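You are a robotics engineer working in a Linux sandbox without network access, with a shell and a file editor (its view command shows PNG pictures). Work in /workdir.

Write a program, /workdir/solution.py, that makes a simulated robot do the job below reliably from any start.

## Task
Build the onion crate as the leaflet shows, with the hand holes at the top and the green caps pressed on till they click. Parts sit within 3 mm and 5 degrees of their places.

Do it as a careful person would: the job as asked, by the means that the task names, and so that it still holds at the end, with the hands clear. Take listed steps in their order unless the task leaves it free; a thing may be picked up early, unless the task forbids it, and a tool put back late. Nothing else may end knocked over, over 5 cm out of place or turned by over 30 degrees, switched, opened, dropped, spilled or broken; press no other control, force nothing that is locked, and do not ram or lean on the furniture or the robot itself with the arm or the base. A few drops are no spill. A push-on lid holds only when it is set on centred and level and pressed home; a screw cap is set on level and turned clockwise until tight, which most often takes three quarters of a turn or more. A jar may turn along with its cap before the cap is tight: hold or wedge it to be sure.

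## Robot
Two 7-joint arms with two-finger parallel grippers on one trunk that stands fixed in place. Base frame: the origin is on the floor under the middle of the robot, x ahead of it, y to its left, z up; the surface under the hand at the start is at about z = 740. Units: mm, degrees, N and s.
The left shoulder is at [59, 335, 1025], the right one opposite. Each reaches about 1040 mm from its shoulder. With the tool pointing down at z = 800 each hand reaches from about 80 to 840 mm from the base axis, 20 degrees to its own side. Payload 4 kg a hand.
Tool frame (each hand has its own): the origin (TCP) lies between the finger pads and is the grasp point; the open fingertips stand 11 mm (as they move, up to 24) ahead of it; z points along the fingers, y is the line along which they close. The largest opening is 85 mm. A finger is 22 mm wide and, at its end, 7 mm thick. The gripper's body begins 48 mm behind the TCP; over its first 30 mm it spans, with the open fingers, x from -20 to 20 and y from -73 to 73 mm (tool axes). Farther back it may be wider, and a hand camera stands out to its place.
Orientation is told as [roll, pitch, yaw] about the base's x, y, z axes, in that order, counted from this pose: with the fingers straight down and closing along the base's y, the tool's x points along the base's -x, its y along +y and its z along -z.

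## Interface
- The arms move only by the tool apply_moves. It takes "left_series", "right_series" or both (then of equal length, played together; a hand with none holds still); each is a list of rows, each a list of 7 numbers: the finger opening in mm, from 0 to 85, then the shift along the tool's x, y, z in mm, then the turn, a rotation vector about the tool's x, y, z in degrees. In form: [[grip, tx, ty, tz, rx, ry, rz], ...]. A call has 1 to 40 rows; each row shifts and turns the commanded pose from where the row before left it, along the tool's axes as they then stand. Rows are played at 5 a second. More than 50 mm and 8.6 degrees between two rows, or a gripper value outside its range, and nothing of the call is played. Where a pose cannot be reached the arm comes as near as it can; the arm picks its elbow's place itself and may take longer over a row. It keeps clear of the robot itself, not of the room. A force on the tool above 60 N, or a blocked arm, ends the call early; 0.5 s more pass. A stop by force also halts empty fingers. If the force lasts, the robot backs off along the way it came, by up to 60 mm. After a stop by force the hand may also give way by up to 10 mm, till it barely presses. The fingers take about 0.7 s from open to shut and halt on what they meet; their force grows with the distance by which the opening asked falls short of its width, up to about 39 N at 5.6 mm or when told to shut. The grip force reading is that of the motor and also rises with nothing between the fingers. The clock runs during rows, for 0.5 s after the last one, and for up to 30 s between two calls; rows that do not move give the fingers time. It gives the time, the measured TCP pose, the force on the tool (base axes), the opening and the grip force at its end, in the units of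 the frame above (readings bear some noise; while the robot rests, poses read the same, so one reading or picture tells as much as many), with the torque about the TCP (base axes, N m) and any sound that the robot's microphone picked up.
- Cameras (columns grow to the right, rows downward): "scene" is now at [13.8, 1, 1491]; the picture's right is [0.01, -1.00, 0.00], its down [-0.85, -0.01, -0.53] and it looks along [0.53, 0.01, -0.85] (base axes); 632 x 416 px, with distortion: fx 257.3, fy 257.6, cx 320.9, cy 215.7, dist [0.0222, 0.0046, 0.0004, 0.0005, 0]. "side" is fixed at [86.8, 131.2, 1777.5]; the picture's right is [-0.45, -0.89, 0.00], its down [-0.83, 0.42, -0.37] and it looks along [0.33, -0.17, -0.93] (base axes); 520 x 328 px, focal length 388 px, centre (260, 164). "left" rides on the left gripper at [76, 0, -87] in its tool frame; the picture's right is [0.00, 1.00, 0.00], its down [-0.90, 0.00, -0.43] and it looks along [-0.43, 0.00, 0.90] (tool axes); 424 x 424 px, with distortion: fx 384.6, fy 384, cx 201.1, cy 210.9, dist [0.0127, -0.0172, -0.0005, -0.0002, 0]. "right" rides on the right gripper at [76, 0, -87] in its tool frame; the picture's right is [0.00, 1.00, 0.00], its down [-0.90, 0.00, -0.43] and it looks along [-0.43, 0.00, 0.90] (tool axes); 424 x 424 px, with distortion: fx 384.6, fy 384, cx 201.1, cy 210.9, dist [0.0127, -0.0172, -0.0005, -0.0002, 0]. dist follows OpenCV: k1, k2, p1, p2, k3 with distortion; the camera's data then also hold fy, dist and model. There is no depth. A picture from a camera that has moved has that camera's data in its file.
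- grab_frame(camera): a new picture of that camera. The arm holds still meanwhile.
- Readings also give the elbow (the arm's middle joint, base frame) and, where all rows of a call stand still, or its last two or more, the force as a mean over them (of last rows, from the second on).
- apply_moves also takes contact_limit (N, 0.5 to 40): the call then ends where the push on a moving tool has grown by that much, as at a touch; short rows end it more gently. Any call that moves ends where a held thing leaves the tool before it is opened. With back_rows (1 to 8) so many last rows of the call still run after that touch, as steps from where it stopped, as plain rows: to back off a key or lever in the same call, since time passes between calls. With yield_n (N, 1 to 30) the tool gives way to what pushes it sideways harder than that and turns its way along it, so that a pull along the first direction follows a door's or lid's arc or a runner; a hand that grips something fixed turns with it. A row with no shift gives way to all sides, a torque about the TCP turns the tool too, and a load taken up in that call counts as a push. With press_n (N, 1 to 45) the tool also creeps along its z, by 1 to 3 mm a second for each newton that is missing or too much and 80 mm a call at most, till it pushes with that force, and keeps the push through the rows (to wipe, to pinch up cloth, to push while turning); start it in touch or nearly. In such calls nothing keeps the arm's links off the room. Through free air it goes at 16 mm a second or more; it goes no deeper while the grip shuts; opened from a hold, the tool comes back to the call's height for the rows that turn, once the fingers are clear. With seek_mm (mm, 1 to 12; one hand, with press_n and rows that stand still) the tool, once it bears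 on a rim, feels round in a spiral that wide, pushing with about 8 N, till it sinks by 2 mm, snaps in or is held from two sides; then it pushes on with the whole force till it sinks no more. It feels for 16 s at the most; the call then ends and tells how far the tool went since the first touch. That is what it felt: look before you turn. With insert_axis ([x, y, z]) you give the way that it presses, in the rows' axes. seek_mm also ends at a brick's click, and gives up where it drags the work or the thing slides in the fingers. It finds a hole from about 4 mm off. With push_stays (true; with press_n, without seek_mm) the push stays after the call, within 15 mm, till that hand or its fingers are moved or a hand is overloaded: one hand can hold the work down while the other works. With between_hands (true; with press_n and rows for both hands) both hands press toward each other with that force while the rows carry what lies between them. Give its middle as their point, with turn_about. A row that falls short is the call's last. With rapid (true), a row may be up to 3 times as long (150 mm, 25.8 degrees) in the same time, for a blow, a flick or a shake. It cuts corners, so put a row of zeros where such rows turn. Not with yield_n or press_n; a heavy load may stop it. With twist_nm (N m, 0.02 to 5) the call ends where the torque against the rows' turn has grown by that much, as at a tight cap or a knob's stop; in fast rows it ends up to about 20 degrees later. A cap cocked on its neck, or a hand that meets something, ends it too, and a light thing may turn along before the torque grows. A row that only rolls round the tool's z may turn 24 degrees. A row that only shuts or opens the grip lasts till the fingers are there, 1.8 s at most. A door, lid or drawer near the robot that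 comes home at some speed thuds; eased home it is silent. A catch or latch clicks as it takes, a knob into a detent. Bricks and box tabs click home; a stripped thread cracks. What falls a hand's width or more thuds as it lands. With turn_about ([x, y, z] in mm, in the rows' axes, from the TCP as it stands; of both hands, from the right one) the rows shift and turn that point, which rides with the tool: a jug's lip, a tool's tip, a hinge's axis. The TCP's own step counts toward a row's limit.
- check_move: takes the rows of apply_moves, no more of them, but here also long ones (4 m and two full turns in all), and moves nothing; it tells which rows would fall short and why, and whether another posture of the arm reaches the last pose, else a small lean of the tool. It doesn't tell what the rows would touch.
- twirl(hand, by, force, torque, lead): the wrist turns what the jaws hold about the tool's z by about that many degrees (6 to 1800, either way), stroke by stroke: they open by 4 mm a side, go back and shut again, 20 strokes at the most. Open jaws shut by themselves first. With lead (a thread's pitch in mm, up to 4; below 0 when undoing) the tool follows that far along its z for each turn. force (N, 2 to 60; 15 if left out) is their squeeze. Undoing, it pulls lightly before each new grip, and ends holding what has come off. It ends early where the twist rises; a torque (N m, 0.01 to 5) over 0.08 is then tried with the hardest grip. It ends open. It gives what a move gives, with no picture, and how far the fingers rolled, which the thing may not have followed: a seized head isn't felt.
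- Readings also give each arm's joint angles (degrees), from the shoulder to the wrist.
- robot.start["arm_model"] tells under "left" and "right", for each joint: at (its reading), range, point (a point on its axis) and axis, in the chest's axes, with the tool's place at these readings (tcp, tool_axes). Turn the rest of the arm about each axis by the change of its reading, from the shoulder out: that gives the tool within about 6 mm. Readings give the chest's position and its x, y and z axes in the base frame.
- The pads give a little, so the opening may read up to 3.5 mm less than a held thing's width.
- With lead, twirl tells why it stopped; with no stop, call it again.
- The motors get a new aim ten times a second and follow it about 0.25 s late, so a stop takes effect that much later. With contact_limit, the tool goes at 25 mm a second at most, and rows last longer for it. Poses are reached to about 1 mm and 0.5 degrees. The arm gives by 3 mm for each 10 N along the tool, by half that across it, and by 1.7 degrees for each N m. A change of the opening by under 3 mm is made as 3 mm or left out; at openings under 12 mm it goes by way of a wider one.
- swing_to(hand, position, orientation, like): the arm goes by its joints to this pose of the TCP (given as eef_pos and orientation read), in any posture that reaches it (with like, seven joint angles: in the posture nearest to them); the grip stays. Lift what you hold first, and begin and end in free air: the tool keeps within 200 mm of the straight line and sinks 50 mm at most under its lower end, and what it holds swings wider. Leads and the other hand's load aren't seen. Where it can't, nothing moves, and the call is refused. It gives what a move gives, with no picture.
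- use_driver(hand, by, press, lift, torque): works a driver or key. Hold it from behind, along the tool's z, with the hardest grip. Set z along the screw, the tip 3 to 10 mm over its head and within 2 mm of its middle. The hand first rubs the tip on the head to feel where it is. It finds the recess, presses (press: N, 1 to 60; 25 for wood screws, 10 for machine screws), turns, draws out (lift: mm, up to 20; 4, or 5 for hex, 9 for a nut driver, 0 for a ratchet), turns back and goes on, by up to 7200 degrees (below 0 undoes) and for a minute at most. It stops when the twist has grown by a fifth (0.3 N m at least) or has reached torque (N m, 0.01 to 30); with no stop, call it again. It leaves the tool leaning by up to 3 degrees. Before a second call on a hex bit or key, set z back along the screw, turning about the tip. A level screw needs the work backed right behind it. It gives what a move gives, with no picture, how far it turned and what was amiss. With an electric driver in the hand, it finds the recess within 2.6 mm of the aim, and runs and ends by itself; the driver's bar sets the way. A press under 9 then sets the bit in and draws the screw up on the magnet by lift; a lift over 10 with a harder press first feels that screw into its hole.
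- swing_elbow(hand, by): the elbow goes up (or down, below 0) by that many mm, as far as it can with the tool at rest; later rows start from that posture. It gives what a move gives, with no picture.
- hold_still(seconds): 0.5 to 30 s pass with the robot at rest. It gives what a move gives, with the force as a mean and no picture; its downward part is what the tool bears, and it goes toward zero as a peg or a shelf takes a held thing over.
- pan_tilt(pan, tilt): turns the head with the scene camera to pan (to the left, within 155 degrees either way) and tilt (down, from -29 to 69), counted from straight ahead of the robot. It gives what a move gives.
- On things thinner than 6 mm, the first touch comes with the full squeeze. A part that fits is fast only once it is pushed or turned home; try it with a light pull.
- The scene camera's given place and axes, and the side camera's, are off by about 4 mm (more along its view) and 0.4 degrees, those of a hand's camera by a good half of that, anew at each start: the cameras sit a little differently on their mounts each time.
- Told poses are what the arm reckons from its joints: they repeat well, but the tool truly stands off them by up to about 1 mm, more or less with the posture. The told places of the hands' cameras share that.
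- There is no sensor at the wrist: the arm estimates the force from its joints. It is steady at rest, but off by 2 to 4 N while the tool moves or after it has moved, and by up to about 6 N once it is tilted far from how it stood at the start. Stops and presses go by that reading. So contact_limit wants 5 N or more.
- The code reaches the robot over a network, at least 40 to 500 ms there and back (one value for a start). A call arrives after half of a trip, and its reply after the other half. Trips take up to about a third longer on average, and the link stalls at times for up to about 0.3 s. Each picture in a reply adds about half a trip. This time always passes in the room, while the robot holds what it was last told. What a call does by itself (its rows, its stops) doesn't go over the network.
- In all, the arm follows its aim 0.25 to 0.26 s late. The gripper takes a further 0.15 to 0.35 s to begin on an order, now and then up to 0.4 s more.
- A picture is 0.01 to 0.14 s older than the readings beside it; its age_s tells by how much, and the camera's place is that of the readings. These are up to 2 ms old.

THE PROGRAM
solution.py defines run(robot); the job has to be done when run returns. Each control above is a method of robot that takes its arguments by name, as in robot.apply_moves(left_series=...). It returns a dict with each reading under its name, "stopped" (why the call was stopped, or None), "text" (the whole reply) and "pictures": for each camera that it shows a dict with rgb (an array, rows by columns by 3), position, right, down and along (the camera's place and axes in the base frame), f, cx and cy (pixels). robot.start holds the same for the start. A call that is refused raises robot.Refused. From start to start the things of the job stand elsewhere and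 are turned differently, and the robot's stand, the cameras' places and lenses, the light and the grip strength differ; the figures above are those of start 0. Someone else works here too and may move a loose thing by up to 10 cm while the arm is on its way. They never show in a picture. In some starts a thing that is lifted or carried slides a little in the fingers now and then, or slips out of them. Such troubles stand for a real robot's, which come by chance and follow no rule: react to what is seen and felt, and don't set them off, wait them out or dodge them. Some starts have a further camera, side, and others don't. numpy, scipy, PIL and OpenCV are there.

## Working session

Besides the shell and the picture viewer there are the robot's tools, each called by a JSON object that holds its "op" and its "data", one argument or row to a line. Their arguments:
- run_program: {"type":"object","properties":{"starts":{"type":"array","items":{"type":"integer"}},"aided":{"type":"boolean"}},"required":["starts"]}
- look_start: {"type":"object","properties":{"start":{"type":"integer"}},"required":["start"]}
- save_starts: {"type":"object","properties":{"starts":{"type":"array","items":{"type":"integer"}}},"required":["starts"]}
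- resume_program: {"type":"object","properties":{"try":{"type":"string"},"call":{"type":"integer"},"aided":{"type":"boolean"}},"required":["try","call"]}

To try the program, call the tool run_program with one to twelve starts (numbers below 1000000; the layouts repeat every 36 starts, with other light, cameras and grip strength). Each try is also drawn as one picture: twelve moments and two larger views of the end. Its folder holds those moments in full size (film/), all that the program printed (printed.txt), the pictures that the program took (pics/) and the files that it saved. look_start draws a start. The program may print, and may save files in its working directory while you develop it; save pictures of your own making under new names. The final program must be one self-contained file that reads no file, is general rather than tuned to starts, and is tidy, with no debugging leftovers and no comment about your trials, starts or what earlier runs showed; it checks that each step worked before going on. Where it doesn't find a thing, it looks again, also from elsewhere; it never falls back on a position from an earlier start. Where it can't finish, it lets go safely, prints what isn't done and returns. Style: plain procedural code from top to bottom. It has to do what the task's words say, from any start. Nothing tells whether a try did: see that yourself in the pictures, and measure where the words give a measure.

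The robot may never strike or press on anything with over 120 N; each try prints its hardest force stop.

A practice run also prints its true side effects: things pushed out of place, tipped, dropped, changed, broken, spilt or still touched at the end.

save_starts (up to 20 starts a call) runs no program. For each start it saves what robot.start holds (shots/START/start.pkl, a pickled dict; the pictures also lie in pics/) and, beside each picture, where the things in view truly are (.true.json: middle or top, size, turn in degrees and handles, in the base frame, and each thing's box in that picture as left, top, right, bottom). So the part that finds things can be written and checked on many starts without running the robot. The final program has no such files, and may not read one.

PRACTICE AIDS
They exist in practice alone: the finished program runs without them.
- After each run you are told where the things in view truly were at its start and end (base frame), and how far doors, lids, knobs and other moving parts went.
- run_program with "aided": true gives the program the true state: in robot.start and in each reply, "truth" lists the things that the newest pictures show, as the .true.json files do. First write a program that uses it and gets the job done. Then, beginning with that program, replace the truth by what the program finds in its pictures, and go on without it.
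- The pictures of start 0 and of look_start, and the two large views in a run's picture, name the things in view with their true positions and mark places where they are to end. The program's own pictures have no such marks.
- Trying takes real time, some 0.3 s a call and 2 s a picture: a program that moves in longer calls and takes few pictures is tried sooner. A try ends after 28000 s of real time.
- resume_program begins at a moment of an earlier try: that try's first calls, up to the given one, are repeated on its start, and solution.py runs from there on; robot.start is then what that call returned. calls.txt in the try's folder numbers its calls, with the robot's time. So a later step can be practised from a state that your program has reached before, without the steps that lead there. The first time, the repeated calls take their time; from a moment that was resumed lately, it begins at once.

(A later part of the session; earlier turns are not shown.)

{"op": "run_program", "data": {
  "starts": [108,109,110,111,112,113,114,115,116,117,118,119],
  "aided": false
}}

```text
start 108: the program ran to its end; ended at 1076 s after 616 calls; force stops 0; side effects: none; picture: runs/032_start108/film.png
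truly, at the start (base frame, mm): bottom board middle [535.0, 30.0, 749.0], turned -90.0 degrees; slat middle [360.0, 320.0, 765.0], turned -90.0 degrees; slat middle [398.0, 320.0, 765.0], turned -90.0 degrees; slat middle [436.0, 320.0, 765.0], turned -90.0 degrees; slat middle [474.0, 320.0, 765.0], turned -90.0 degrees; slat middle [512.0, 320.0, 765.0], turned -90.0 degrees; slat middle [550.0, 320.0, 765.0], turned -90.0 degrees; top rail middle [582.0, 320.0, 761.0], turned -90.0 degrees; top rail middle [630.0, 320.0, 761.0], turned -90.0 degrees; corner post middle [446.0, -158.0, 820.0], turned -91.0 degrees; corner post middle [445.0, -222.0, 820.0], turned -91.0 degrees; corner post middle [443.0, -286.0, 820.0], turned -91.0 degrees; corner post middle [442.0, -350.0, 820.0], turned -91.0 degrees; end board middle [524.0, -256.0, 799.0], turned -91.0 degrees; end board middle [589.0, -257.0, 799.0], turned -91.0 degrees; ball cap middle [380.0, -130.0, 759.0], turned -152.0 degrees
truly, at the end (base frame, mm): bottom board middle [535.0, 30.0, 749.0], turned -90.0 degrees; slat middle [470.0, 31.0, 843.0], turned 90.0 degrees; slat middle [600.0, 30.0, 809.0], turned 90.0 degrees; slat middle [470.0, 31.0, 809.0], turned -90.0 degrees; slat middle [600.0, 30.0, 775.0], turned 90.0 degrees; slat middle [470.0, 30.0, 775.0], turned -90.0 degrees; slat middle [600.0, 30.0, 843.0], turned 90.0 degrees; top rail middle [470.0, 31.0, 866.0], turned -90.0 degrees; top rail middle [600.0, 30.0, 866.0], turned 90.0 degrees; corner post middle [470.0, -75.0, 812.0], turned -1.0 degrees; corner post middle [600.0, 135.0, 812.0], turned 180.0 degrees; corner post middle [600.0, -75.0, 812.0], turned 90.0 degrees; corner post middle [470.0, 135.0, 812.0], turned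 -90.0 degrees; end board middle [534.0, -75.0, 809.0], turned 0.0 degrees; end board middle [536.0, 135.0, 809.0], turned 180.0 degrees; ball cap middle [600.0, 135.0, 883.0], turned -67.0 degrees
The crate is built.

start 109: the program ran to its end; ended at 899 s after 624 calls; force stops 0; side effects: none; picture: runs/032_start109/film.png
truly, at the start (base frame, mm): bottom board middle [479.0, 42.0, 749.0], turned -85.0 degrees; slat middle [312.0, 335.0, 765.0], turned -85.0 degrees; slat middle [349.0, 338.0, 765.0], turned -85.0 degrees; slat middle [387.0, 341.0, 765.0], turned -85.0 degrees; slat middle [425.0, 344.0, 765.0], turned -85.0 degrees; slat middle [463.0, 347.0, 765.0], turned -85.0 degrees; slat middle [501.0, 350.0, 765.0], turned -85.0 degrees; top rail middle [533.0, 352.0, 761.0], turned -85.0 degrees; top rail middle [581.0, 356.0, 761.0], turned -85.0 degrees; corner post middle [419.0, -167.0, 820.0], turned -93.0 degrees; corner post middle [416.0, -231.0, 820.0], turned -93.0 degrees; corner post middle [413.0, -295.0, 820.0], turned -93.0 degrees; corner post middle [410.0, -359.0, 820.0], turned -93.0 degrees; end board middle [495.0, -267.0, 799.0], turned -93.0 degrees; end board middle [559.0, -270.0, 799.0], turned -93.0 degrees; ball cap middle [495.0, -137.0, 759.0], turned -29.0 degrees
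truly, at the end (base frame, mm): bottom board middle [479.0, 42.0, 749.0], turned -85.0 degrees; slat middle [415.0, 35.0, 843.0], turned -85.0 degrees; slat middle [545.0, 47.0, 809.0], turned -85.0 degrees; slat middle [415.0, 36.0, 809.0], turned -85.0 degrees; slat middle [544.0, 47.0, 775.0], turned 95.0 degrees; slat middle [415.0, 36.0, 775.0], turned 95.0 degrees; slat middle [545.0, 47.0, 843.0], turned -85.0 degrees; top rail middle [414.0, 35.0, 866.0], turned -85.0 degrees; top rail middle [545.0, 47.0, 866.0], turned -85.0 degrees; corner post middle [554.0, -58.0, 812.0], turned 94.0 degrees; corner post middle [424.0, -69.0, 812.0], turned 5.0 degrees; corner post middle [535.0, 152.0, 812.0], turned -176.0 degrees; corner post middle [406.0, 141.0, 812.0], turned -86.0 degrees; end board middle [471.0, 146.0, 809.0], turned -175.0 degrees; end board middle [488.0, -63.0, 809.0], turned 5.0 degrees; ball cap middle [535.0, 152.0, 883.0], turned -114.0 degrees
The crate is built.

start 110: the program ran to its end; ended at 1085 s after 683 calls; force stops 0; side effects: none; picture: runs/032_start110/film.png
truly, at the start (base frame, mm): bottom board middle [585.0, -20.0, 749.0], turned -90.0 degrees; slat middle [410.0, 270.0, 765.0], turned -90.0 degrees; slat middle [448.0, 270.0, 765.0], turned -90.0 degrees; slat middle [486.0, 270.0, 765.0], turned -90.0 degrees; slat middle [524.0, 270.0, 765.0], turned -90.0 degrees; slat middle [562.0, 270.0, 765.0], turned -90.0 degrees; slat middle [600.0, 270.0, 765.0], turned -90.0 degrees; top rail middle [632.0, 270.0, 761.0], turned -90.0 degrees; top rail middle [680.0, 270.0, 761.0], turned -90.0 degrees; corner post middle [501.0, -224.0, 820.0], turned -86.0 degrees; corner post middle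 [505.0, -288.0, 820.0], turned -86.0 degrees; corner post middle [509.0, -352.0, 820.0], turned -86.0 degrees; corner post middle [514.0, -416.0, 820.0], turned -86.0 degrees; end board middle [587.0, -314.0, 799.0], turned -86.0 degrees; end board middle [652.0, -310.0, 799.0], turned -86.0 degrees; ball cap middle [552.0, -191.0, 759.0], turned -104.0 degrees
truly, at the end (base frame, mm): bottom board middle [555.0, -16.0, 749.0], turned -95.0 degrees; slat middle [490.0, -10.0, 843.0], turned 85.0 degrees; slat middle [620.0, -21.0, 809.0], turned 85.0 degrees; slat middle [490.0, -10.0, 809.0], turned -95.0 degrees; slat middle [620.0, -21.0, 775.0], turned 85.0 degrees; slat middle [490.0, -10.0, 775.0], turned 85.0 degrees; slat middle [620.0, -21.0, 843.0], turned 85.0 degrees; top rail middle [620.0, -21.0, 866.0], turned 85.0 degrees; top rail middle [490.0, -10.0, 866.0], turned 85.0 degrees; corner post middle [629.0, 83.0, 812.0], turned 175.0 degrees; corner post middle [499.0, 94.0, 812.0], turned -95.0 degrees; corner post middle [611.0, -126.0, 812.0], turned 85.0 degrees; corner post middle [481.0, -115.0, 812.0], turned -5.0 degrees; end board middle [546.0, -120.0, 809.0], turned -5.0 degrees; end board middle [565.0, 89.0, 809.0], turned -5.0 degrees; ball cap middle [611.0, -126.0, 883.0], turned 161.0 degrees
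The crate is built.

start 111: the program ran to its end; ended at 1283 s after 774 calls; force stops 0; side effects: none; picture: runs/032_start111/film.png
truly, at the start (base frame, mm): bottom board middle [545.0, 76.0, 749.0], turned -88.0 degrees; slat middle [363.0, 392.0, 765.0], turned -94.0 degrees; slat middle [401.0, 389.0, 765.0], turned -94.0 degrees; slat middle [439.0, 386.0, 765.0], turned -94.0 degrees; slat middle [477.0, 383.0, 765.0], turned -94.0 degrees; slat middle [515.0, 380.0, 765.0], turned -94.0 degrees; slat middle [553.0, 377.0, 765.0], turned -94.0 degrees; top rail middle [585.0, 375.0, 761.0], turned -94.0 degrees; top rail middle [633.0, 371.0, 761.0], turned -94.0 degrees; corner post middle [465.0, -115.0, 820.0], turned -92.0 degrees; corner post middle [463.0, -179.0, 820.0], turned -92.0 degrees; corner post middle [460.0, -243.0, 820.0], turned -92.0 degrees; corner post middle [458.0, -307.0, 820.0], turned -92.0 degrees; end board middle [542.0, -214.0, 799.0], turned -92.0 degrees; end board middle [606.0, -216.0, 799.0], turned -92.0 degrees; ball cap middle [389.0, -16.0, 752.0], turned 36.0 degrees
truly, at the end (base frame, mm): bottom board middle [544.0, 76.0, 749.0], turned -88.0 degrees; slat middle [480.0, 75.0, 843.0], turned 92.0 degrees; slat middle [610.0, 79.0, 809.0], turned 92.0 degrees; slat middle [480.0, 75.0, 809.0], turned 92.0 degrees; slat middle [610.0, 79.0, 775.0], turned 92.0 degrees; slat middle [480.0, 74.0, 775.0], turned -88.0 degrees; slat middle [610.0, 79.0, 843.0], turned 92.0 degrees; top rail middle [610.0, 79.0, 866.0], turned 92.0 degrees; top rail middle [480.0, 75.0, 866.0], turned -88.0 degrees; corner post middle [613.0, -26.0, 812.0], turned 92.0 degrees; corner post middle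 [483.0, -31.0, 812.0], turned 2.0 degrees; corner post middle [606.0, 184.0, 812.0], turned -178.0 degrees; corner post middle [476.0, 179.0, 812.0], turned -88.0 degrees; end board middle [542.0, 181.0, 809.0], turned -178.0 degrees; end board middle [548.0, -28.0, 809.0], turned 2.0 degrees; ball cap middle [606.0, 184.0, 884.0], turned -104.0 degrees
The crate is built.

start 112: the program ran to its end; ended at 1628 s after 894 calls; force stops 0; side effects: none; picture: runs/032_start112/film.png
truly, at the start (base frame, mm): bottom board middle [524.0, 17.0, 749.0], turned -93.0 degrees; slat middle [310.0, 320.0, 765.0], turned -90.0 degrees; slat middle [348.0, 320.0, 765.0], turned -90.0 degrees; slat middle [386.0, 320.0, 765.0], turned -90.0 degrees; slat middle [424.0, 320.0, 765.0], turned -90.0 degrees; slat middle [462.0, 320.0, 765.0], turned -90.0 degrees; slat middle [500.0, 320.0, 765.0], turned -90.0 degrees; top rail middle [532.0, 320.0, 761.0], turned -90.0 degrees; top rail middle [580.0, 320.0, 761.0], turned -90.0 degrees; corner post middle [408.0, -178.0, 820.0], turned -89.0 degrees; corner post middle [410.0, -242.0, 820.0], turned -89.0 degrees; corner post middle [411.0, -306.0, 820.0], turned -89.0 degrees; corner post middle [413.0, -370.0, 820.0], turned -89.0 degrees; end board middle [490.0, -273.0, 799.0], turned -89.0 degrees; end board middle [555.0, -271.0, 799.0], turned -89.0 degrees; ball cap middle [294.0, -198.0, 759.0], turned -172.0 degrees
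truly, at the end (base frame, mm): bottom board middle [522.0, 1.0, 749.0], turned -94.0 degrees; slat middle [458.0, 7.0, 843.0], turned 86.0 degrees; slat middle [588.0, -2.0, 809.0], turned 86.0 degrees; slat middle [458.0, 7.0, 809.0], turned 86.0 degrees; slat middle [588.0, -3.0, 775.0], turned 86.0 degrees; slat middle [458.0, 6.0, 775.0], turned 86.0 degrees; slat middle [588.0, -2.0, 843.0], turned 86.0 degrees; top rail middle [588.0, -3.0, 866.0], turned 86.0 degrees; top rail middle [458.0, 6.0, 866.0], turned -94.0 degrees; corner post middle [465.0, 111.0, 812.0], turned -94.0 degrees; corner post middle [580.0, -108.0, 812.0], turned 86.0 degrees; corner post middle [451.0, -99.0, 812.0], turned -5.0 degrees; corner post middle [595.0, 102.0, 812.0], turned 176.0 degrees; end board middle [516.0, -103.0, 809.0], turned -4.0 degrees; end board middle [530.0, 106.0, 809.0], turned 176.0 degrees; ball cap middle [595.0, 102.0, 884.0], turned -70.0 degrees
Setback: the end board slipped from the fingers
Setback: the end board had to be moved first
Setback: the cap slipped from the fingers
Setback: the cap slipped from the fingers
The crate is built.

start 113: the program ran to its end; ended at 1043 s after 652 calls; force stops 0; side effects: none; picture: runs/032_start113/film.png
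truly, at the start (base frame, mm): bottom board middle [524.0, 79.0, 749.0], turned -84.0 degrees; slat middle [311.0, 373.0, 765.0], turned -89.0 degrees; slat middle [349.0, 373.0, 765.0], turned -89.0 degrees; slat middle [387.0, 374.0, 765.0], turned -89.0 degrees; slat middle [425.0, 374.0, 765.0], turned -89.0 degrees; slat middle [463.0, 375.0, 765.0], turned -89.0 degrees; slat middle [501.0, 375.0, 765.0], turned -89.0 degrees; top rail middle [533.0, 375.0, 761.0], turned -89.0 degrees; top rail middle [581.0, 376.0, 761.0], turned -89.0 degrees; corner post middle [407.0, -121.0, 820.0], turned -93.0 degrees; corner post middle [404.0, -184.0, 820.0], turned -93.0 degrees; corner post middle [401.0, -248.0, 820.0], turned -93.0 degrees; corner post middle [397.0, -312.0, 820.0], turned -93.0 degrees; end board middle [482.0, -220.0, 799.0], turned -93.0 degrees; end board middle [547.0, -224.0, 799.0], turned -93.0 degrees; ball cap middle [285.0, -123.0, 759.0], turned 141.0 degrees
truly, at the end (base frame, mm): bottom board middle [525.0, 79.0, 749.0], turned -84.0 degrees; slat middle [589.0, 86.0, 843.0], turned 96.0 degrees; slat middle [590.0, 86.0, 809.0], turned 96.0 degrees; slat middle [460.0, 73.0, 809.0], turned -84.0 degrees; slat middle [589.0, 86.0, 775.0], turned 96.0 degrees; slat middle [460.0, 72.0, 775.0], turned -84.0 degrees; slat middle [460.0, 73.0, 843.0], turned -84.0 degrees; top rail middle [590.0, 86.0, 866.0], turned 96.0 degrees; top rail middle [460.0, 72.0, 866.0], turned -84.0 degrees; corner post middle [449.0, 176.0, 812.0], turned -84.0 degrees; corner post middle [601.0, -18.0, 812.0], turned 96.0 degrees; corner post middle [578.0, 191.0, 812.0], turned -174.0 degrees; corner post middle [472.0, -32.0, 812.0], turned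 6.0 degrees; end board middle [536.0, -25.0, 809.0], turned 6.0 degrees; end board middle [514.0, 184.0, 809.0], turned -173.0 degrees; ball cap middle [578.0, 191.0, 883.0], turned 0.0 degrees
The crate is built.

start 114: the program ran to its end; ended at 989 s after 635 calls; force stops 0; side effects: none; picture: runs/032_start114/film.png
truly, at the start (base frame, mm): bottom board middle [631.0, 143.0, 749.0], turned -177.0 degrees; slat middle [460.0, 412.0, 765.0], turned -93.0 degrees; slat middle [498.0, 410.0, 765.0], turned -93.0 degrees; slat middle [536.0, 409.0, 765.0], turned -93.0 degrees; slat middle [574.0, 407.0, 765.0], turned -93.0 degrees; slat middle [612.0, 405.0, 765.0], turned -93.0 degrees; slat middle [650.0, 403.0, 765.0], turned -93.0 degrees; top rail middle [682.0, 402.0, 761.0], turned -93.0 degrees; top rail middle [730.0, 399.0, 761.0], turned -93.0 degrees; corner post middle [562.0, -65.0, 820.0], turned -90.0 degrees; corner post middle [562.0, -129.0, 820.0], turned -90.0 degrees; corner post middle [563.0, -193.0, 820.0], turned -90.0 degrees; corner post middle [563.0, -257.0, 820.0], turned -90.0 degrees; end board middle [642.0, -160.0, 799.0], turned -90.0 degrees; end board middle [707.0, -160.0, 799.0], turned -90.0 degrees; ball cap middle [512.0, -35.0, 759.0], turned 77.0 degrees
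truly, at the end (base frame, mm): bottom board middle [562.0, 85.0, 749.0], turned -176.0 degrees; slat middle [558.0, 150.0, 843.0], turned 4.0 degrees; slat middle [558.0, 150.0, 809.0], turned 4.0 degrees; slat middle [567.0, 20.0, 809.0], turned 4.0 degrees; slat middle [567.0, 20.0, 775.0], turned -176.0 degrees; slat middle [559.0, 150.0, 775.0], turned 4.0 degrees; slat middle [568.0, 20.0, 843.0], turned 4.0 degrees; top rail middle [558.0, 150.0, 866.0], turned 4.0 degrees; top rail middle [567.0, 20.0, 866.0], turned -177.0 degrees; corner post middle [663.0, 157.0, 812.0], turned -176.0 degrees; corner post middle [672.0, 27.0, 812.0], turned 93.0 degrees; corner post middle [462.0, 13.0, 812.0], turned 4.0 degrees; corner post middle [453.0, 143.0, 812.0], turned -86.0 degrees; end board middle [458.0, 79.0, 809.0], turned 94.0 degrees; end board middle [668.0, 93.0, 809.0], turned -86.0 degrees; ball cap middle [663.0, 157.0, 883.0], turned 24.0 degrees
The crate is built.

start 115: the program ran to its end; ended at 1333 s after 817 calls; force stops 0; side effects: none; picture: runs/032_start115/film.png
truly, at the start (base frame, mm): bottom board middle [532.0, -19.0, 749.0], turned -84.0 degrees; slat middle [361.0, 274.0, 765.0], turned -88.0 degrees; slat middle [399.0, 276.0, 765.0], turned -88.0 degrees; slat middle [437.0, 277.0, 765.0], turned -88.0 degrees; slat middle [475.0, 279.0, 765.0], turned -88.0 degrees; slat middle [513.0, 280.0, 765.0], turned -88.0 degrees; slat middle [551.0, 282.0, 765.0], turned -88.0 degrees; top rail middle [583.0, 283.0, 761.0], turned -88.0 degrees; top rail middle [631.0, 285.0, 761.0], turned -88.0 degrees; corner post middle [460.0, -214.0, 820.0], turned -90.0 degrees; corner post middle [460.0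, -278.0, 820.0], turned -90.0 degrees; corner post middle [460.0, -342.0, 820.0], turned -90.0 degrees; corner post middle [460.0, -406.0, 820.0], turned -90.0 degrees; end board middle [540.0, -310.0, 799.0], turned -90.0 degrees; end board middle [605.0, -310.0, 799.0], turned -90.0 degrees; ball cap middle [403.0, -206.0, 759.0], turned -37.0 degrees
truly, at the end (base frame, mm): bottom board middle [531.0, -19.0, 749.0], turned -85.0 degrees; slat middle [467.0, -24.0, 843.0], turned -85.0 degrees; slat middle [597.0, -12.0, 809.0], turned 95.0 degrees; slat middle [467.0, -24.0, 809.0], turned -85.0 degrees; slat middle [597.0, -13.0, 775.0], turned 95.0 degrees; slat middle [467.0, -24.0, 775.0], turned 95.0 degrees; slat middle [597.0, -12.0, 843.0], turned -85.0 degrees; top rail middle [596.0, -12.0, 866.0], turned -84.0 degrees; top rail middle [467.0, -25.0, 866.0], turned -85.0 degrees; corner post middle [476.0, -129.0, 812.0], turned 5.0 degrees; corner post middle [606.0, -117.0, 812.0], turned 95.0 degrees; corner post middle [457.0, 80.0, 812.0], turned -85.0 degrees; corner post middle [587.0, 92.0, 812.0], turned -175.0 degrees; end board middle [522.0, 86.0, 809.0], turned 6.0 degrees; end board middle [542.0, -123.0, 809.0], turned 6.0 degrees; ball cap middle [587.0, 92.0, 883.0], turned 166.0 degrees
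Setback: the cap is not where it was
The crate is built.

start 116: the program ran to its end; ended at 998 s after 680 calls; force stops 0; side effects: none; picture: runs/032_start116/film.png
truly, at the start (base frame, mm): bottom board middle [518.0, 54.0, 749.0], turned -163.0 degrees; slat middle [360.0, 370.0, 765.0], turned -90.0 degrees; slat middle [398.0, 370.0, 765.0], turned -90.0 degrees; slat middle [436.0, 370.0, 765.0], turned -90.0 degrees; slat middle [474.0, 370.0, 765.0], turned -90.0 degrees; slat middle [512.0, 370.0, 765.0], turned -90.0 degrees; slat middle [550.0, 370.0, 765.0], turned -90.0 degrees; top rail middle [582.0, 370.0, 761.0], turned -90.0 degrees; top rail middle [630.0, 370.0, 761.0], turned -90.0 degrees; corner post middle [442.0, -128.0, 820.0], turned -88.0 degrees; corner post middle [444.0, -192.0, 820.0], turned -88.0 degrees; corner post middle [446.0, -256.0, 820.0], turned -88.0 degrees; corner post middle [448.0, -320.0, 820.0], turned -88.0 degrees; end board middle [525.0, -221.0, 799.0], turned -88.0 degrees; end board middle [590.0, -219.0, 799.0], turned -88.0 degrees; ball cap middle [495.0, -134.0, 759.0], turned 21.0 degrees
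truly, at the end (base frame, mm): bottom board middle [518.0, 54.0, 749.0], turned -163.0 degrees; slat middle [500.0, 116.0, 843.0], turned -163.0 degrees; slat middle [538.0, -9.0, 809.0], turned -163.0 degrees; slat middle [500.0, 116.0, 809.0], turned -163.0 degrees; slat middle [538.0, -9.0, 775.0], turned -163.0 degrees; slat middle [500.0, 116.0, 775.0], turned -163.0 degrees; slat middle [538.0, -9.0, 843.0], turned -163.0 degrees; top rail middle [499.0, 115.0, 866.0], turned -163.0 degrees; top rail middle [538.0, -9.0, 866.0], turned -163.0 degrees; corner post middle [437.0, -40.0, 812.0], turned 18.0 degrees; corner post middle [399.0, 85.0, 812.0], turned -73.0 degrees; corner post middle [638.0, 22.0, 812.0], turned 107.0 degrees; corner post middle [600.0, 147.0, 812.0], turned -163.0 degrees; end board middle [418.0, 23.0, 809.0], turned -73.0 degrees; end board middle [619.0, 84.0, 809.0], turned -73.0 degrees; ball cap middle [600.0, 147.0, 883.0], turned 160.0 degrees
Setback: the slat cannot be put in as it sits in the fingers
The crate is built.

start 117: the program ran to its end; ended at 1130 s after 686 calls; force stops 0; side effects: none; picture: runs/032_start117/film.png
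truly, at the start (base frame, mm): bottom board middle [503.0, 133.0, 749.0], turned -85.0 degrees; slat middle [310.0, 420.0, 765.0], turned -90.0 degrees; slat middle [348.0, 420.0, 765.0], turned -90.0 degrees; slat middle [386.0, 420.0, 765.0], turned -90.0 degrees; slat middle [424.0, 420.0, 765.0], turned -90.0 degrees; slat middle [462.0, 420.0, 765.0], turned -90.0 degrees; slat middle [500.0, 420.0, 765.0], turned -90.0 degrees; top rail middle [532.0, 420.0, 761.0], turned -90.0 degrees; top rail middle [580.0, 420.0, 761.0], turned -90.0 degrees; corner post middle [410.0, -64.0, 820.0], turned -90.0 degrees; corner post middle [410.0, -128.0, 820.0], turned -90.0 degrees; corner post middle [410.0, -192.0, 820.0], turned -90.0 degrees; corner post middle [410.0, -256.0, 820.0], turned -90.0 degrees; end board middle [490.0, -160.0, 799.0], turned -90.0 degrees; end board middle [555.0, -160.0, 799.0], turned -90.0 degrees; ball cap middle [291.0, -49.0, 759.0], turned 80.0 degrees
truly, at the end (base frame, mm): bottom board middle [503.0, 133.0, 749.0], turned -85.0 degrees; slat middle [568.0, 139.0, 843.0], turned 94.0 degrees; slat middle [568.0, 139.0, 809.0], turned 95.0 degrees; slat middle [439.0, 129.0, 809.0], turned 95.0 degrees; slat middle [568.0, 139.0, 775.0], turned 95.0 degrees; slat middle [438.0, 129.0, 775.0], turned -85.0 degrees; slat middle [439.0, 128.0, 843.0], turned -85.0 degrees; top rail middle [439.0, 128.0, 866.0], turned -85.0 degrees; top rail middle [569.0, 139.0, 866.0], turned 95.0 degrees; corner post middle [430.0, 233.0, 812.0], turned -85.0 degrees; corner post middle [577.0, 34.0, 812.0], turned 95.0 degrees; corner post middle [447.0, 23.0, 812.0], turned 5.0 degrees; corner post middle [560.0, 243.0, 812.0], turned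 -175.0 degrees; end board middle [495.0, 238.0, 809.0], turned 5.0 degrees; end board middle [512.0, 29.0, 809.0], turned 5.0 degrees; ball cap middle [560.0, 243.0, 883.0], turned -29.0 degrees
The crate is built.

start 118: the program ran to its end; ended at 1403 s after 871 calls; force stops 0; side effects: none; picture: runs/032_start118/film.png
truly, at the start (base frame, mm): bottom board middle [677.0, -16.0, 749.0], turned -84.0 degrees; slat middle [460.0, 270.0, 765.0], turned -90.0 degrees; slat middle [498.0, 270.0, 765.0], turned -90.0 degrees; slat middle [536.0, 270.0, 765.0], turned -90.0 degrees; slat middle [574.0, 270.0, 765.0], turned -90.0 degrees; slat middle [612.0, 270.0, 765.0], turned -90.0 degrees; slat middle [650.0, 270.0, 765.0], turned -90.0 degrees; top rail middle [682.0, 270.0, 761.0], turned -90.0 degrees; top rail middle [730.0, 270.0, 761.0], turned -90.0 degrees; corner post middle [555.0, -218.0, 820.0], turned -92.0 degrees; corner post middle [553.0, -282.0, 820.0], turned -92.0 degrees; corner post middle [550.0, -345.0, 820.0], turned -92.0 degrees; corner post middle [547.0, -409.0, 820.0], turned -92.0 degrees; end board middle [631.0, -317.0, 799.0], turned -92.0 degrees; end board middle [696.0, -319.0, 799.0], turned -92.0 degrees; ball cap middle [511.0, -174.0, 759.0], turned 37.0 degrees
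truly, at the end (base frame, mm): bottom board middle [616.0, -19.0, 749.0], turned -88.0 degrees; slat middle [551.0, -21.0, 843.0], turned -88.0 degrees; slat middle [551.0, -21.0, 809.0], turned -88.0 degrees; slat middle [681.0, -17.0, 809.0], turned -88.0 degrees; slat middle [681.0, -17.0, 775.0], turned -88.0 degrees; slat middle [551.0, -22.0, 775.0], turned 92.0 degrees; slat middle [681.0, -16.0, 843.0], turned -88.0 degrees; top rail middle [551.0, -21.0, 866.0], turned -88.0 degrees; top rail middle [681.0, -17.0, 866.0], turned -88.0 degrees; corner post middle [547.0, 83.0, 812.0], turned -88.0 degrees; corner post middle [555.0, -127.0, 812.0], turned 2.0 degrees; corner post middle [685.0, -122.0, 812.0], turned 92.0 degrees; corner post middle [677.0, 88.0, 812.0], turned -178.0 degrees; end board middle [620.0, -124.0, 809.0], turned 2.0 degrees; end board middle [612.0, 86.0, 809.0], turned -178.0 degrees; ball cap middle [677.0, 88.0, 883.0], turned -52.0 degrees
Setback: the slat cannot be put in as it sits in the fingers
Setback: the slat cannot be put in as it sits in the fingers
Setback: the slat cannot be put in as it sits in the fingers
Setback: the slat had to be moved first
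The crate is built.

start 119: the program ran to its end; ended at 1212 s after 672 calls; force stops 0; side effects: none; picture: runs/032_start119/film.png
truly, at the start (base frame, mm): bottom board middle [635.0, 130.0, 749.0], turned -90.0 degrees; slat middle [463.0, 418.0, 765.0], turned -89.0 degrees; slat middle [501.0, 419.0, 765.0], turned -89.0 degrees; slat middle [539.0, 420.0, 765.0], turned -89.0 degrees; slat middle [577.0, 420.0, 765.0], turned -89.0 degrees; slat middle [615.0, 421.0, 765.0], turned -89.0 degrees; slat middle [653.0, 422.0, 765.0], turned -89.0 degrees; top rail middle [685.0, 423.0, 761.0], turned -89.0 degrees; top rail middle [733.0, 424.0, 761.0], turned -89.0 degrees; corner post middle [561.0, -57.0, 820.0], turned -89.0 degrees; corner post middle [562.0, -121.0, 820.0], turned -89.0 degrees; corner post middle [563.0, -185.0, 820.0], turned -89.0 degrees; corner post middle [564.0, -249.0, 820.0], turned -89.0 degrees; end board middle [643.0, -152.0, 799.0], turned -89.0 degrees; end board middle [708.0, -151.0, 799.0], turned -89.0 degrees; ball cap middle [458.0, -81.0, 759.0], turned -160.0 degrees
truly, at the end (base frame, mm): bottom board middle [526.0, 126.0, 749.0], turned -94.0 degrees; slat middle [461.0, 132.0, 843.0], turned 86.0 degrees; slat middle [591.0, 121.0, 775.0], turned 86.0 degrees; slat middle [591.0, 122.0, 809.0], turned 85.0 degrees; slat middle [461.0, 132.0, 809.0], turned 86.0 degrees; slat middle [461.0, 132.0, 775.0], turned 86.0 degrees; slat middle [591.0, 122.0, 843.0], turned 85.0 degrees; top rail middle [461.0, 131.0, 866.0], turned 85.0 degrees; top rail middle [590.0, 121.0, 866.0], turned 86.0 degrees; corner post middle [583.0, 16.0, 812.0], turned 85.0 degrees; corner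 post middle [469.0, 236.0, 812.0], turned -94.0 degrees; corner post middle [453.0, 27.0, 812.0], turned -4.0 degrees; corner post middle [599.0, 226.0, 812.0], turned 176.0 degrees; end board middle [518.0, 22.0, 809.0], turned 176.0 degrees; end board middle [534.0, 231.0, 809.0], turned 176.0 degrees; ball cap middle [599.0, 226.0, 883.0], turned 109.0 degrees
The crate is built.
```

```bash
cd /workdir && cp solution.py /workdir/solution_final_v8.py && ls runs/032_start108 runs/032_start108/film && ls runs/032_start108/pics | tail -8 && ls runs/032_start108/pics | wc -l
```

```text
runs/032_start108:
calls.txt
film
film.png
pics
printed.txt
solution.py

runs/032_start108/film:
00_0s.png
01_37s.png
02_78s.png
03_121s.png
04_178s.png
05_251s.png
06_349s.png
07_492s.png
08_686s.png
09_806s.png
10_949s.png
11_1076s.png
659_left.json
659_left.png
663_left.json
663_left.png
666_left.json
666_left.png
669_left.json
669_left.png
388
```

```bash
cd /workdir && cat > tools/ends.py <<'EOF'
import sys, glob, os
from PIL import Image, ImageDraw
run, out = sys.argv[1], sys.argv[2]
dirs = sorted(glob.glob(f"runs/{run}_start*"), key=lambda d: int(d.split("start")[1]))
a, b = int(sys.argv[3]), int(sys.argv[4])
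dirs = dirs[a:b]
W = 300
sheet = Image.new("RGB", (4 * W, len(dirs) * W))
for r, d in enumerate(dirs):
    pics = sorted(glob.glob(d + "/pics/*.png"), key=lambda p: int(os.path.basename(p).split("_")[0]))[-4:]
    for c, p in enumerate(pics):
        im = Image.open(p).convert("RGB").crop((42, 52, 362, 372)).resize((W, W))
        ImageDraw.Draw(im).text((4, 4), d.split("start")[1], fill=(255, 0, 0))
        sheet.paste(im, (c * W, r * W))
sheet.save(out)
EOF
python3 tools/ends.py 032 view/e032a.png 0 4; python3 tools/ends.py 032 view/e032b.png 4 8; python3 tools/ends.py 032 view/e032c.png 8 12; for d in runs/032_start*; do echo $d $(grep -c -i snap $d/calls.txt) $(grep -c -i thud $d/calls.txt); done; head -5 runs/032_start108/calls.txt | cut -c1-200
```

```text
runs/032_start108 0 0
runs/032_start109 0 0
runs/032_start110 0 0
runs/032_start111 0 0
runs/032_start112 0 0
runs/032_start113 0 0
runs/032_start114 0 0
runs/032_start115 0 0
runs/032_start116 0 0
runs/032_start117 0 0
runs/032_start118 0 0
runs/032_start119 0 0
1 1.1 s apply_moves
2 4.1 s swing_to
3 5.1 s apply_moves
4 9.3 s swing_to
5 10.7 s pan_tilt
```

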